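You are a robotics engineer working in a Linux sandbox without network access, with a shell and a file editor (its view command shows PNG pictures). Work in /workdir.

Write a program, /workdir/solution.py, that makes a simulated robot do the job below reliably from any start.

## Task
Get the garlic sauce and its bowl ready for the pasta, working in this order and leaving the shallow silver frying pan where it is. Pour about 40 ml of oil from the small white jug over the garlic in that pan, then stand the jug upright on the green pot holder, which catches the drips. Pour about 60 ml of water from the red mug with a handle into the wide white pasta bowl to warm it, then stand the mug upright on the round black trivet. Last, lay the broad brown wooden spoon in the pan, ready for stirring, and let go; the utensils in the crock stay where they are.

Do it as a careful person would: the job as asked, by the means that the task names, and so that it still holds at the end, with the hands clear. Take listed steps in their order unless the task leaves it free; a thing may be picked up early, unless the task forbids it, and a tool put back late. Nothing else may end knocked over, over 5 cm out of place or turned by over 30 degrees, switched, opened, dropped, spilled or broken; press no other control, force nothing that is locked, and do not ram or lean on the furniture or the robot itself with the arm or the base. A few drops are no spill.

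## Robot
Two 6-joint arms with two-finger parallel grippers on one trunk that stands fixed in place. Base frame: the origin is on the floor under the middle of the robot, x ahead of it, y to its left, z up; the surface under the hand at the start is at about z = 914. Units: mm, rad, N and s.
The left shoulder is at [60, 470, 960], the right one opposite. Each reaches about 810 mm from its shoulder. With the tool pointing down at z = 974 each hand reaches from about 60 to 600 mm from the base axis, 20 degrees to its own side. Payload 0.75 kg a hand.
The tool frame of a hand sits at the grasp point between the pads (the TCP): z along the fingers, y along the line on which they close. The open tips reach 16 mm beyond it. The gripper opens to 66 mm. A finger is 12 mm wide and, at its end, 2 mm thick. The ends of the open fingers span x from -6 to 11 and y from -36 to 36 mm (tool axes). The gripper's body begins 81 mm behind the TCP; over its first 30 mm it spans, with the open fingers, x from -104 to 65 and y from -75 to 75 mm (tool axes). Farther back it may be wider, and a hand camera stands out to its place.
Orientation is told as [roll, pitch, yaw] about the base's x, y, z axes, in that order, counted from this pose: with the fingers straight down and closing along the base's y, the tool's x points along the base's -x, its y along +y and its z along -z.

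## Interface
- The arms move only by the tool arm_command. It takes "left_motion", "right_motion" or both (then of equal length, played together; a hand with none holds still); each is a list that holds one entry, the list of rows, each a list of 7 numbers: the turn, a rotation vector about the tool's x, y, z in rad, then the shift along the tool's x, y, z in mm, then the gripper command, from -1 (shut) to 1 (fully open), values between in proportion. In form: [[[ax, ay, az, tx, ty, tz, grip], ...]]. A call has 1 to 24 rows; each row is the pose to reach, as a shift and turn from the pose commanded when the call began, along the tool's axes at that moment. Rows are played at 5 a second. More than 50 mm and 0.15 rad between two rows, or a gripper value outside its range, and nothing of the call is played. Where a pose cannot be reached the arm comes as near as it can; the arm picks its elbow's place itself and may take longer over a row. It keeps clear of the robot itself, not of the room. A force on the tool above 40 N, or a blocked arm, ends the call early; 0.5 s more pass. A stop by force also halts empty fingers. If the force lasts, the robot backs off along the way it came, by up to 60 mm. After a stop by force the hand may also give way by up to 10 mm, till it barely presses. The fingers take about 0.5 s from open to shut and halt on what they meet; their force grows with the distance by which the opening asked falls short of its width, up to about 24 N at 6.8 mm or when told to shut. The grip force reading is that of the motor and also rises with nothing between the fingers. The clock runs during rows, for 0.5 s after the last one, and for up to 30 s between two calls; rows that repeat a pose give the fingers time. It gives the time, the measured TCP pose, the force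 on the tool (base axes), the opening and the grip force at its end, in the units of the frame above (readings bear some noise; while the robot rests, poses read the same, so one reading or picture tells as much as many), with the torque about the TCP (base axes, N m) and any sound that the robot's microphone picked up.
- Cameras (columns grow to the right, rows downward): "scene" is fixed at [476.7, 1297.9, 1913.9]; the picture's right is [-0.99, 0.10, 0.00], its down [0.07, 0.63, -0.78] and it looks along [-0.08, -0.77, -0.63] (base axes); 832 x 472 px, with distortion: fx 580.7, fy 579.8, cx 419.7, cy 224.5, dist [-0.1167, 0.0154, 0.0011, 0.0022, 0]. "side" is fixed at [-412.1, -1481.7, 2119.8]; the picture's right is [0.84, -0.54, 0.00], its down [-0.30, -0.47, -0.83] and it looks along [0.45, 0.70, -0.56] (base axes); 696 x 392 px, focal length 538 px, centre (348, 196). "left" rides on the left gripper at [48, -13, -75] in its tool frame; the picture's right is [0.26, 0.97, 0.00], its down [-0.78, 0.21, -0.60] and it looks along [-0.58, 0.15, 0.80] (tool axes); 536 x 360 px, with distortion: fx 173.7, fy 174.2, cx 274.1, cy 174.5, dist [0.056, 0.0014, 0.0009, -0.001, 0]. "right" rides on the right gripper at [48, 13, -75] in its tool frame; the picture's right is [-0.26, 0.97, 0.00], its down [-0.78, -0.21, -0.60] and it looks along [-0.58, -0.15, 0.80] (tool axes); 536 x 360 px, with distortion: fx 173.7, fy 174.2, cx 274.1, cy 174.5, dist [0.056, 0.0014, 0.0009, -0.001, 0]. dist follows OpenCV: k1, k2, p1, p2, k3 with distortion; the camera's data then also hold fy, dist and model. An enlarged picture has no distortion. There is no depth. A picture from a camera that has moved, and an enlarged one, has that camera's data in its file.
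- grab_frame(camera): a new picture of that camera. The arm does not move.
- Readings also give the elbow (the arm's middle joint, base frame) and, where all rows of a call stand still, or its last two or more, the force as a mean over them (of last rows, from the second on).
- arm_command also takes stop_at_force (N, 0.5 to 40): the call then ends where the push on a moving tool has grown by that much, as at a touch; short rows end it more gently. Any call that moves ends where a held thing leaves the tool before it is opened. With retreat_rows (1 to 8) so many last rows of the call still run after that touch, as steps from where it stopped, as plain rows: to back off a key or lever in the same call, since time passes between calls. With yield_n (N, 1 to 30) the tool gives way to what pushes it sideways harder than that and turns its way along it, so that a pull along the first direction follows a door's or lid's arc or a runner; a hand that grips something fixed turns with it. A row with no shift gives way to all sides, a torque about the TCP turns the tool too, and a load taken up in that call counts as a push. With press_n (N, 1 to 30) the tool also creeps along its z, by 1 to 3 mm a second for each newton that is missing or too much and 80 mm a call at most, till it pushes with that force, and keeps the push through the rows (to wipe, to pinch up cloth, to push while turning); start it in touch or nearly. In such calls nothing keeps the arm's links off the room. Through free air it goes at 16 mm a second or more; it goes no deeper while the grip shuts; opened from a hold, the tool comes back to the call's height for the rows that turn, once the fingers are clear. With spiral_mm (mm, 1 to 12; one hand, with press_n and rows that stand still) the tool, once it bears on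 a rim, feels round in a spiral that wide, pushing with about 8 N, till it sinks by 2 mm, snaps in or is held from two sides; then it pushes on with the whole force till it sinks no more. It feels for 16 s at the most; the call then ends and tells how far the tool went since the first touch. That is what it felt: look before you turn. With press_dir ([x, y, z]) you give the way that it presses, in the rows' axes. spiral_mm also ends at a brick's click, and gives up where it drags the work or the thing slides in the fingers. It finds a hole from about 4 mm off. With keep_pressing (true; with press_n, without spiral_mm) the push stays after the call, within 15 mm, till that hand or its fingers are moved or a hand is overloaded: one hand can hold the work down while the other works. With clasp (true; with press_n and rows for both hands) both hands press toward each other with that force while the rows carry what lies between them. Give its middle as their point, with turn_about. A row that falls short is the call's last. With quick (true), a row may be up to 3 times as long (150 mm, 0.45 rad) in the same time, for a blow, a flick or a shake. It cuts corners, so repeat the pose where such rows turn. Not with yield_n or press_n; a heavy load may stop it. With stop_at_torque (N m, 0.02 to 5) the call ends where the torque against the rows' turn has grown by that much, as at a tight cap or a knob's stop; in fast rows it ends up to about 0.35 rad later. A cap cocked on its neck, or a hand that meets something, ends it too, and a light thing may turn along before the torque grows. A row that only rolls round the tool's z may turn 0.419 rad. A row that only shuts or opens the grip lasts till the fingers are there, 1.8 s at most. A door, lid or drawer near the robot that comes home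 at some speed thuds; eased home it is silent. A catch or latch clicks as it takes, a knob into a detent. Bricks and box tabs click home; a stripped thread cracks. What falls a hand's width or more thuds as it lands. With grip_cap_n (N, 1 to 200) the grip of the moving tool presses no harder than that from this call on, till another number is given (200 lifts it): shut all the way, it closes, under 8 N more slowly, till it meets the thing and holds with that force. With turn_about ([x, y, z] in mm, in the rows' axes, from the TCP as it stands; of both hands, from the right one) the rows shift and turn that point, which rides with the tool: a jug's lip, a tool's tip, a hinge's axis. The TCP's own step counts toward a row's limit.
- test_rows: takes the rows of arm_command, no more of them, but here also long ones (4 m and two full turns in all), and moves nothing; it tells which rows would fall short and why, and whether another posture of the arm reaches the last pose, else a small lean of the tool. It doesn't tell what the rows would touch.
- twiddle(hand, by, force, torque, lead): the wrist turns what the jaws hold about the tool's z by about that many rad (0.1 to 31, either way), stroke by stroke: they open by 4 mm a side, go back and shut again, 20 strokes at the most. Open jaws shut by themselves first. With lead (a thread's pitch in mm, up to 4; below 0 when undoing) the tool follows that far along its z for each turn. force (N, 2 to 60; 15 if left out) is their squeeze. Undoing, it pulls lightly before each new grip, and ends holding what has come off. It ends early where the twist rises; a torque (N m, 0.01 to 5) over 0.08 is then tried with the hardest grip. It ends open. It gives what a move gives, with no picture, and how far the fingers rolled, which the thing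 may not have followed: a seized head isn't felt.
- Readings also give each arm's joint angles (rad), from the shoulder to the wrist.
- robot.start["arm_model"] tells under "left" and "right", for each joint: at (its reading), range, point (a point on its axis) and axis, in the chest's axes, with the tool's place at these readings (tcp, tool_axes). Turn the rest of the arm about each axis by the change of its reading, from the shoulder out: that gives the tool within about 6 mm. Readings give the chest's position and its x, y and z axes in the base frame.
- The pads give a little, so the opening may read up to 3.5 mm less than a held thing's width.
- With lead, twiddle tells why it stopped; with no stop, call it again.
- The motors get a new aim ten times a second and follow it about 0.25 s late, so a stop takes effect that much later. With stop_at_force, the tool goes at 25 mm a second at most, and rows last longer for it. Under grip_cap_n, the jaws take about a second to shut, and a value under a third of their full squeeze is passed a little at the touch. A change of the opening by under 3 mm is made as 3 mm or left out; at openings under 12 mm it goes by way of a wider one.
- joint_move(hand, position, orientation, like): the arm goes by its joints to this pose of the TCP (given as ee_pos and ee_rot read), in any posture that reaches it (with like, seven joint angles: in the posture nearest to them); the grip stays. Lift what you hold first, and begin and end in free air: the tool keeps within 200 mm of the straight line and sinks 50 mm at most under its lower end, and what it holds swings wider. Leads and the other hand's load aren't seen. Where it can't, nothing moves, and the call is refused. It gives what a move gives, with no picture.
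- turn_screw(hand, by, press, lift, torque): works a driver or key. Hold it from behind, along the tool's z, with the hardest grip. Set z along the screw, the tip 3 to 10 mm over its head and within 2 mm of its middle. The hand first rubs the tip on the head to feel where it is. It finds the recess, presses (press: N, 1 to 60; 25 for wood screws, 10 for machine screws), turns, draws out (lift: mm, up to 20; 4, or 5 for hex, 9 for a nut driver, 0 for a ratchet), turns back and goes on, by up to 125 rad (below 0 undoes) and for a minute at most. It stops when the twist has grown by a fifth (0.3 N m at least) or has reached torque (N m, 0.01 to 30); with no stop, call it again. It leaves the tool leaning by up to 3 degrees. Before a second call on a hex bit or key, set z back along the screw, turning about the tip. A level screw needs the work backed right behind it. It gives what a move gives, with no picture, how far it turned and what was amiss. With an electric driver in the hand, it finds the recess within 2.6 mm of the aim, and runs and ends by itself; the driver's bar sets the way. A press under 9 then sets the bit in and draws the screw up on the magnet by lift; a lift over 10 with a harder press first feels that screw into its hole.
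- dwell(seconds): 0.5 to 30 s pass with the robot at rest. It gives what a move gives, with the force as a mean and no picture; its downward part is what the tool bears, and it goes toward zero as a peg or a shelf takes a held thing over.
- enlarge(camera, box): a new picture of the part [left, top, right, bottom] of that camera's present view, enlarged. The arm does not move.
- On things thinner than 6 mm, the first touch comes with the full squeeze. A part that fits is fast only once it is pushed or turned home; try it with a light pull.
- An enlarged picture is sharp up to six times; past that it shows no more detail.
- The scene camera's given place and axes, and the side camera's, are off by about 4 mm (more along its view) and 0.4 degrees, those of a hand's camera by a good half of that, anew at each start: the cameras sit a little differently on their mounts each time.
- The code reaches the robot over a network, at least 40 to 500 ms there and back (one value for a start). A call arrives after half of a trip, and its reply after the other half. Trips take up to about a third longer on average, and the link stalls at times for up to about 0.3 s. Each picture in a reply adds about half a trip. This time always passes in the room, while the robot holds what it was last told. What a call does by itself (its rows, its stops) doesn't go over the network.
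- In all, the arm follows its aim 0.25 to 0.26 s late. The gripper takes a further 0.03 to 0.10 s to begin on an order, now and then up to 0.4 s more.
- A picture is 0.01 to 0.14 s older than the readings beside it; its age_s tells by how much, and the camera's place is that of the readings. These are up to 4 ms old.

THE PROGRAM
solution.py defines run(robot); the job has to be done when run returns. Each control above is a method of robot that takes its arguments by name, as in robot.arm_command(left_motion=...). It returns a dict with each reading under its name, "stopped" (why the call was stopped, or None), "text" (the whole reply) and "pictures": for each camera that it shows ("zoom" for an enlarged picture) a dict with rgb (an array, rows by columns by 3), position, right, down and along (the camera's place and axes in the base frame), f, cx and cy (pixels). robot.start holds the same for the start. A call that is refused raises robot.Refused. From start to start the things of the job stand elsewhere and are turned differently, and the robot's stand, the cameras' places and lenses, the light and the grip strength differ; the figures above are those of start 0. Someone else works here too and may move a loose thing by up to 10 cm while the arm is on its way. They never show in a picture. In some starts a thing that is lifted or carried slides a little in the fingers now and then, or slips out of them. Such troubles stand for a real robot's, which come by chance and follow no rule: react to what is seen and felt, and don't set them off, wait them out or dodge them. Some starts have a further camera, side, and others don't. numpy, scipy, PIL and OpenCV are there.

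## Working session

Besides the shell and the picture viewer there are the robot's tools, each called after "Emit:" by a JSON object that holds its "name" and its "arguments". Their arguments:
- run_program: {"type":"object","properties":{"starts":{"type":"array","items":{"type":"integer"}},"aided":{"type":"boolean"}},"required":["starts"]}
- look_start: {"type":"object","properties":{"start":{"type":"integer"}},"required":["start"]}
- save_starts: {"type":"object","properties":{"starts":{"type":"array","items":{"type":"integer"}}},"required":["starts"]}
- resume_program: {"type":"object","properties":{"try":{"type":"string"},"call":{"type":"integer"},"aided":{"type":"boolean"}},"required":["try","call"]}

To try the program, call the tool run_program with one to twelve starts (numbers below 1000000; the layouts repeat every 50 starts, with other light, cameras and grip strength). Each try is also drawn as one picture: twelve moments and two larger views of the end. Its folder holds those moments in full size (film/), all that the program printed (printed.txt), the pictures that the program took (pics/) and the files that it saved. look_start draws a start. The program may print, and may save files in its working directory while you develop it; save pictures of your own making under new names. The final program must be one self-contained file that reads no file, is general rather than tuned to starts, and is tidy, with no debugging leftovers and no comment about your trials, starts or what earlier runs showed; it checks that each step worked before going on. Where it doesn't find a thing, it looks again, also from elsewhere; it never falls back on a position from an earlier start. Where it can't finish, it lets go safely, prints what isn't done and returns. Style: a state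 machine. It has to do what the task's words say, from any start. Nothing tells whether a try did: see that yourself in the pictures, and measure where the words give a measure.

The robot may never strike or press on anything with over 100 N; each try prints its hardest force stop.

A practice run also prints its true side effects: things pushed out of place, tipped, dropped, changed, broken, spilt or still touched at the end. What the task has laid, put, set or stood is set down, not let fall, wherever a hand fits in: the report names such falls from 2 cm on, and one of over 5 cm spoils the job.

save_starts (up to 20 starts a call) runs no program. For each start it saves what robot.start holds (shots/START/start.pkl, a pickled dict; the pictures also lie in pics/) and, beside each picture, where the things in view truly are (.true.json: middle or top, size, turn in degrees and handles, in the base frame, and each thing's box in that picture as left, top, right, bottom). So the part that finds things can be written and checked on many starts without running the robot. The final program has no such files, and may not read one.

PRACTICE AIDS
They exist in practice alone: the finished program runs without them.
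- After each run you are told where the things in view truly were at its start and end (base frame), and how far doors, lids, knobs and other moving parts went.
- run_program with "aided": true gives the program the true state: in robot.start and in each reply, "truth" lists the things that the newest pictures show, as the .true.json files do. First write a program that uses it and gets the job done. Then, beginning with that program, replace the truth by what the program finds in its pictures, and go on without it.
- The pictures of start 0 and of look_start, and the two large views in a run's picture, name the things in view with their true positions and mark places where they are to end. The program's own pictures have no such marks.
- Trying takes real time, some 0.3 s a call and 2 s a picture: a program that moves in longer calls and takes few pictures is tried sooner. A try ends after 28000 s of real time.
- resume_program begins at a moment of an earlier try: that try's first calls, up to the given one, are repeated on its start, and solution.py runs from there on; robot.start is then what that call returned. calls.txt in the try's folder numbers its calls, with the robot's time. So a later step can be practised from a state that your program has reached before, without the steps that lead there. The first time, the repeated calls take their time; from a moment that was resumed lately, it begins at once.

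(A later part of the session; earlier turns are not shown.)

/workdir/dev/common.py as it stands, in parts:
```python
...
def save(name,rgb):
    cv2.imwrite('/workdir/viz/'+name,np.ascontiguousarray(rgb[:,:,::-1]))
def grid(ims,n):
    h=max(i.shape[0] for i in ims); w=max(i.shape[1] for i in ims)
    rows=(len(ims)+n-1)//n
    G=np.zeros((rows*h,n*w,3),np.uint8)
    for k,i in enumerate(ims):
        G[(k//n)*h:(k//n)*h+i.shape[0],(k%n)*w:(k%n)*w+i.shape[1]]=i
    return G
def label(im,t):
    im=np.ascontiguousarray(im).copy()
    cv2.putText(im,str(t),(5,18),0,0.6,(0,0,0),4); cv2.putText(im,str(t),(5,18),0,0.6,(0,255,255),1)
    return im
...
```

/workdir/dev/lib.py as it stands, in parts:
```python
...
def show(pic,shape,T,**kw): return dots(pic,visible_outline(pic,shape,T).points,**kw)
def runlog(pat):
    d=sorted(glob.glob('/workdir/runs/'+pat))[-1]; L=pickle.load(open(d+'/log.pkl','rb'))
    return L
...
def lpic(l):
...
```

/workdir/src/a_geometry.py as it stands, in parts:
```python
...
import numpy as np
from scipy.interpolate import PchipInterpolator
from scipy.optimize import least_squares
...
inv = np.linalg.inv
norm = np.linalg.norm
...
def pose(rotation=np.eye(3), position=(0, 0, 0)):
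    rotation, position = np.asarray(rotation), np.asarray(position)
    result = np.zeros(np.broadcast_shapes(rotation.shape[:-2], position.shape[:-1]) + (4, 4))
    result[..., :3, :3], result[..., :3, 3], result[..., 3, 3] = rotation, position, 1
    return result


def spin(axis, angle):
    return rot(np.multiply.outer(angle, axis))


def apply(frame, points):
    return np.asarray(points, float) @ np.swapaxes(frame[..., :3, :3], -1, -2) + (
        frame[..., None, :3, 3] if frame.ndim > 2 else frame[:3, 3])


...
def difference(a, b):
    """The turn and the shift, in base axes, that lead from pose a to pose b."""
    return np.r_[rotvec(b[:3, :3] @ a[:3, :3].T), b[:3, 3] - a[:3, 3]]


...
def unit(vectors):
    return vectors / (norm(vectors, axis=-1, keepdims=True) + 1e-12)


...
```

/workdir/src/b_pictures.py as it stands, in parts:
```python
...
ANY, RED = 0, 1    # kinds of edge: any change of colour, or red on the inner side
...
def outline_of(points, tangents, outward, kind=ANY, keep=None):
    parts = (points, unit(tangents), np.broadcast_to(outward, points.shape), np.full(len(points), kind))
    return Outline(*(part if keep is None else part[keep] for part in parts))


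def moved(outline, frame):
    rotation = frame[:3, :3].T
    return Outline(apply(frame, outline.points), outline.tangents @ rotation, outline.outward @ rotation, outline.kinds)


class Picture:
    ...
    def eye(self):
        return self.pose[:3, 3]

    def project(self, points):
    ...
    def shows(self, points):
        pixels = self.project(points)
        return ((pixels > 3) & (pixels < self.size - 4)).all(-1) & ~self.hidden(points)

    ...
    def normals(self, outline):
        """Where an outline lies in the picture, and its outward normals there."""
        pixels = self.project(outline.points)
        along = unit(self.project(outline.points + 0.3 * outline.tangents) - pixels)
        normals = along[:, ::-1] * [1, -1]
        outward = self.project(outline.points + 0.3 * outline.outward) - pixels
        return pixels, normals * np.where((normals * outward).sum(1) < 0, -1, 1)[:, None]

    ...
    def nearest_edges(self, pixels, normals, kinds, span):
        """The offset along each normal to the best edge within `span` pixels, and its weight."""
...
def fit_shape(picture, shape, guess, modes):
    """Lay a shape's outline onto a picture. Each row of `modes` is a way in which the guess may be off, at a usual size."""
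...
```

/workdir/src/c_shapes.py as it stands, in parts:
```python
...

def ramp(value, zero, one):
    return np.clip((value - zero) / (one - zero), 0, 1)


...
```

View /workdir/viz/a.png

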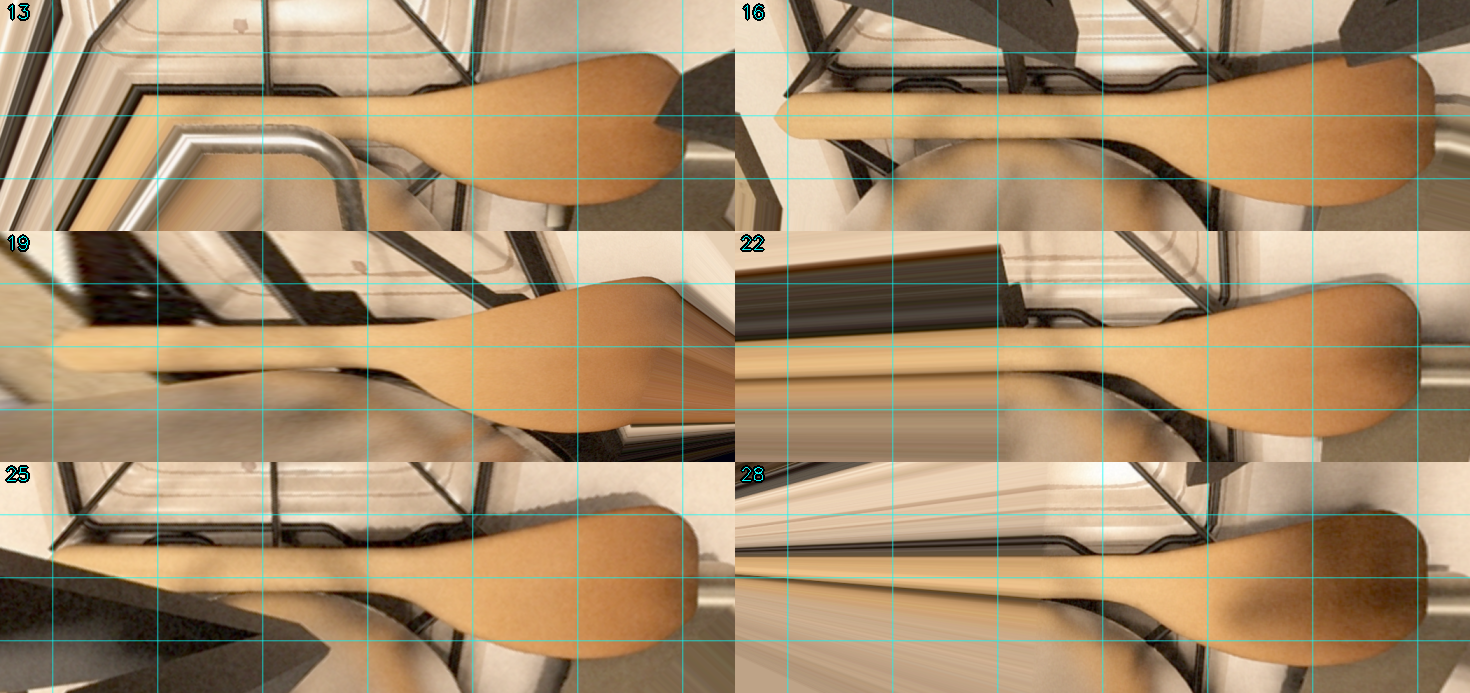

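```bash
cd /workdir; export OMP_NUM_THREADS=1; python3 - <<'EOF'
import re
s=open('src/c_shapes.py').read()
s=s.replace('''def ramp(value, zero, one):''','''class Utensil:
    """A flat utensil with rounded edges. Its origin is its middle, and its blade points along x."""
    middle, rounding = np.zeros(3), 2.5

    def __init__(self, name, corners, looks):
        self.name, self.looks = name, looks
        corners = np.insert(corners + corners[:1], 2, 0, axis=1)
        lengths = np.r_[0, np.cumsum(norm(np.diff(corners, axis=0), axis=1))]
        curve, stations = CubicSpline(lengths, corners, bc_type="periodic"), np.arange(0, lengths[-1], 4)
        self.hull, self.tangents = curve(stations), unit(curve(stations, 1))

    def outline(self, eye):
        outward, side = np.cross(self.tangents, Z), unit(np.cross(self.tangents, eye - self.hull))
        side *= np.sign((side * outward).sum(1))[:, None]
        return outline_of(self.hull + self.rounding * (side - outward), self.tangents, side, RED)


def ramp(value, zero, one):''')
open('src/c_shapes.py','w').write(s)
s=open('src/a_geometry.py').read()
s=s.replace("import PchipInterpolator","import CubicSpline, PchipInterpolator")
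open('src/a_geometry.py','w').write(s)
EOF
cd dev; cat > t28.py <<'EOF'
from lib import *
L=runlog('030_start3')
px=[(775,118),(790,135),(830,139),(920,139),(1020,138),(1100,139),(1135,144),(1165,161),(1210,185),(1270,201),(1330,205),(1385,194),(1422,170),(1435,140),(1436,100),(1425,66),(1395,53),(1340,56),(1270,68),(1210,82),(1160,93),(1100,96),(1000,95),(900,94),(820,93),(790,98)]
C=np.array([((u-1105.5)/2.167,(117-v)/2.14) for u,v in px])
F0=pose(spin(Y,-np.radians(21))@spin(Z,np.pi/2),[588,-494,943])
views=[13,14,16,17,19,20,22,23,25,26,28,29,12,15,18,21,24,27]; pics=[lpic(L[i]) for i in views]; F=[F0]*len(views)
for it in range(6):
    S=Utensil('s',[tuple(c) for c in C],None)
    fits=[fit_shape(p,S,f,np.diag([.02,.02,.02,4,4,4])) for p,f in zip(pics,F)]; F=[f.pose for f in fits]
    A=[];b=[]
    n=len(S.hull); from scipy.interpolate import CubicSpline
    cc=np.vstack([C,C[:1]]); ln=np.r_[0,np.cumsum(norm(np.diff(cc,axis=0),axis=1))]; st=np.arange(0,ln[-1],4)
    W=CubicSpline(ln,np.vstack([np.eye(len(C)),np.eye(len(C))[:1]]),bc_type='periodic')(st); out=np.cross(S.tangents,Z); nc=unit(W.T.clip(0)**4@out)
    for p,f in zip(pics[:12],F):
        o=moved(S.outline(apply(inv(f),p.eye)),f); sh=p.shows(o.points); u,nn=p.normals(o); off,w=p.nearest_edges(u,nn,o.kinds,5)
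        g=((p.project(o.points+.01*out@f[:3,:3].T)-u)*nn).sum(1)/.01; w=w*sh/(1+(off/2.5)**2)
        A.append(W*(out@nc.T)*(g*w)[:,None]); b.append(off*w)
    A=np.vstack(A); b=np.concatenate(b); d=np.linalg.solve(A.T@A+5*np.eye(len(C)),A.T@b); C=C+d[:,None]*nc[:,:2]
    H=Utensil('s',[tuple(c) for c in C],None).hull; k=305/np.ptp(H[:,0]); C=(C-[(H[:,0].max()+H[:,0].min())/2,0])*k
    print(it,np.round([f.support for f in fits],2),k,np.ptp(H,axis=0),abs(d).max())
for i,f in zip(views,F): print(i,difference(F0,f)*[57,57,57,1,1,1])
print([(round(float(x),1),round(float(y),1)) for x,y in C]); 
from shapely_free import *
EOF
sed -i '/shapely_free/d' t28.py; cat >> t28.py <<'EOF'
H=S.hull; m=cv2.moments(H[:,:2].astype(np.float32)); print('com',m['m10']/m['m00'],m['m01']/m['m00'],m['m00'])
save('a.png',grid([label(cv2.resize(show(p,S,f),None,fx=.8,fy=.8,interpolation=cv2.INTER_AREA),i) for i,p,f in list(zip(views,pics,F))[0:12:2]],3))
EOF
python3 t28.py
```

```text
0 [0.36 0.33 0.25 0.23 0.18 0.18 0.31 0.28 0.29 0.24 0.3  0.24 0.33 0.21 0.14 0.3  0.26 0.28] 0.9979329046959801 [305.63  72.2    0.  ] 1.157064303741214
1 [0.37 0.39 0.29 0.34 0.21 0.22 0.35 0.33 0.32 0.31 0.38 0.35 0.35 0.22 0.15 0.32 0.27 0.33] 0.9993268926999404 [305.21  72.36   0.  ] 0.6999913173876252
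2 [0.39 0.39 0.31 0.35 0.23 0.22 0.36 0.35 0.34 0.34 0.4  0.38 0.37 0.24 0.14 0.33 0.29 0.34] 1.0000929811390904 [304.97  72.5    0.  ] 0.9550297775814304
3 [0.38 0.38 0.33 0.37 0.23 0.24 0.39 0.36 0.34 0.35 0.4  0.38 0.36 0.25 0.15 0.34 0.29 0.35] 1.0003668560149241 [304.89  72.57   0.  ] 0.5302502854148943
4 [0.38 0.38 0.34 0.37 0.22 0.25 0.38 0.38 0.34 0.37 0.39 0.37 0.36 0.25 0.15 0.35 0.28 0.36] 1.0002365301732752 [304.93  72.63   0.  ] 0.3670148069267191
5 [0.38 0.38 0.33 0.37 0.23 0.24 0.39 0.38 0.34 0.37 0.4  0.37 0.36 0.25 0.15 0.35 0.28 0.36] 1.000501118583449 [304.85  72.74   0.  ] 0.33136179846216995
13 [ 0.62 -0.18 -0.64  0.27 -1.11  0.04]
14 [ 0.51 -0.29 -0.45  0.41 -1.1   0.26]
16 [ 0.31  0.08 -0.46 -3.78  1.11  4.86]
17 [ 0.79 -0.16  0.04 -1.39  2.25  1.68]
19 [-0.01 -0.24 -0.21 -1.25  2.59  1.23]
20 [ 0.56 -0.   -0.12 -0.84  1.32  0.22]
22 [ 0.35  0.01 -0.35 -1.47 -2.61  4.82]
23 [-0.08  0.02 -0.29 -0.08 -3.07  1.95]
25 [ 1.07 -0.21 -0.52 -5.32  0.37 -0.4 ]
26 [ 0.47 -0.2  -0.53 -4.79  2.1   0.52]
28 [ 0.01 -0.5  -0.25 -1.77 -1.32  2.39]
29 [ 0.33 -0.07 -0.36 -1.61 -0.84  1.76]
12 [ 0.57 -0.16 -0.85 -0.18 -2.09  1.41]
15 [ 0.52 -0.09 -0.35 -5.07 -0.52  5.92]
18 [-0.1   0.1   0.7   0.66  4.06  2.46]
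21 [ 0.95 -0.17 -0.55 -2.17 -3.81  5.94]
24 [ 1.4  -0.34 -0.53 -6.06  0.28 -0.31]
27 [ 0.25 -0.02 -0.44 -2.14 -2.61  3.03]
[(-152.5, -0.5), (-145.9, -8.8), (-127.3, -13.3), (-85.8, -12.7), (-39.8, -10.7), (-3.0, -11.9), (12.8, -13.9), (26.7, -21.1), (47.7, -31.8), (75.5, -38.9), (103.1, -41.3), (128.4, -35.9), (145.3, -24.6), (151.7, -10.8), (151.8, 7.9), (146.9, 23.8), (133.1, 30.8), (107.7, 28.6), (75.7, 21.7), (47.9, 15.9), (24.7, 11.9), (-2.9, 10.5), (-49.0, 10.3), (-95.1, 10.5), (-131.9, 10.0), (-145.0, 7.1)]
com 38.453196356916145 -4.13040332458129 11193.841128196847
```

View /workdir/viz/a.png

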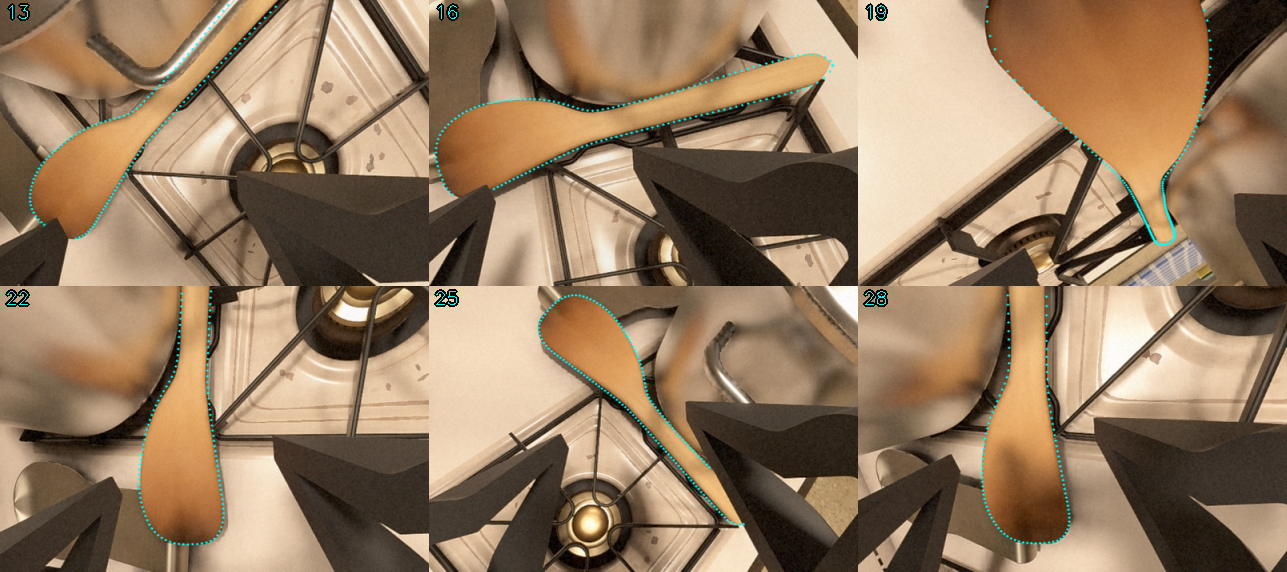

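```bash
cd /workdir/dev; export OMP_NUM_THREADS=1; sed -i 's/self.tangents, side, RED)$/self.tangents, side)/' ../src/c_shapes.py; grep -n "self.tangents, side" ../src/c_shapes.py; sed -i 's/range(6)/range(4)/; s/o.kinds,5)/o.kinds,3)/' t28.py; python3 t28.py
```

```text
149:        return outline_of(self.hull + self.rounding * (side - outward), self.tangents, side)
0 [0.58 0.57 0.59 0.58 0.49 0.5  0.61 0.65 0.61 0.57 0.59 0.59 0.52 0.58 0.45 0.62 0.6  0.59] 0.9982384251855676 [305.54  71.9    0.  ] 0.6229554831405643
1 [0.59 0.59 0.58 0.62 0.53 0.56 0.62 0.68 0.61 0.63 0.61 0.64 0.52 0.58 0.47 0.62 0.6  0.63] 0.9995217895416554 [305.15  72.03   0.  ] 0.37174307308393184
2 [0.58 0.6  0.58 0.63 0.54 0.56 0.63 0.67 0.61 0.64 0.63 0.65 0.54 0.58 0.47 0.62 0.6  0.62] 1.0001685347338196 [304.95  72.2    0.  ] 0.18911131010435245
3 [0.58 0.6  0.58 0.62 0.54 0.56 0.62 0.67 0.61 0.64 0.64 0.66 0.53 0.58 0.48 0.62 0.6  0.62] 0.9999163382107515 [305.03  72.35   0.  ] 0.18996240118043803
13 [ 0.08 -0.02 -0.29  1.16 -0.22  0.2 ]
14 [ 0.1  -0.05 -0.24  1.07 -0.34  0.21]
16 [-0.12 -0.11 -0.33 -2.46  2.68  4.08]
17 [ 0.03 -0.05 -0.27 -1.61  2.79  2.69]
19 [ 0.31 -0.34  0.5  -0.    3.03  0.46]
20 [ 0.31 -0.4   0.53  0.04  2.89  0.31]
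22 [ 0.01 -0.05 -0.09 -0.33 -1.68  3.97]
23 [-0.34  0.01 -0.09  0.52 -2.05  1.85]
25 [ 0.05  0.18 -0.56 -5.01  1.55  1.25]
26 [ 0.41  0.19 -0.24 -3.55  2.93 -0.22]
28 [-0.14 -0.04 -0.19 -1.3  -0.89  2.35]
29 [ 0.27 -0.03  0.03 -0.59 -0.82  1.41]
12 [ 0.09 -0.09 -0.27  1.42 -0.64  0.55]
15 [-0.04 -0.14 -0.24 -2.59  2.36  3.87]
18 [ 0.43  0.08  0.23 -0.34  3.6   0.64]
21 [ 0.13 -0.08 -0.1   0.29 -1.83  3.32]
24 [ 0.08 -0.12 -0.43 -5.48  1.9   1.5 ]
27 [ 0.19 -0.18 -0.13 -0.77 -0.82  1.54]
[(-152.5, -0.5), (-145.4, -8.4), (-127.0, -11.3), (-85.6, -10.8), (-39.5, -9.8), (-2.7, -10.5), (13.3, -13.1), (27.1, -20.8), (48.0, -31.6), (75.7, -38.9), (103.2, -41.2), (128.5, -35.8), (145.3, -24.4), (151.7, -10.7), (151.8, 7.9), (147.0, 23.8), (133.2, 30.5), (107.8, 28.6), (75.8, 21.8), (48.1, 16.0), (24.9, 12.0), (-2.7, 10.7), (-48.7, 10.6), (-94.8, 11.1), (-131.6, 11.3), (-145.3, 8.5)]
com 39.76990814611117 -3.824976750576 11025.533366302796
```

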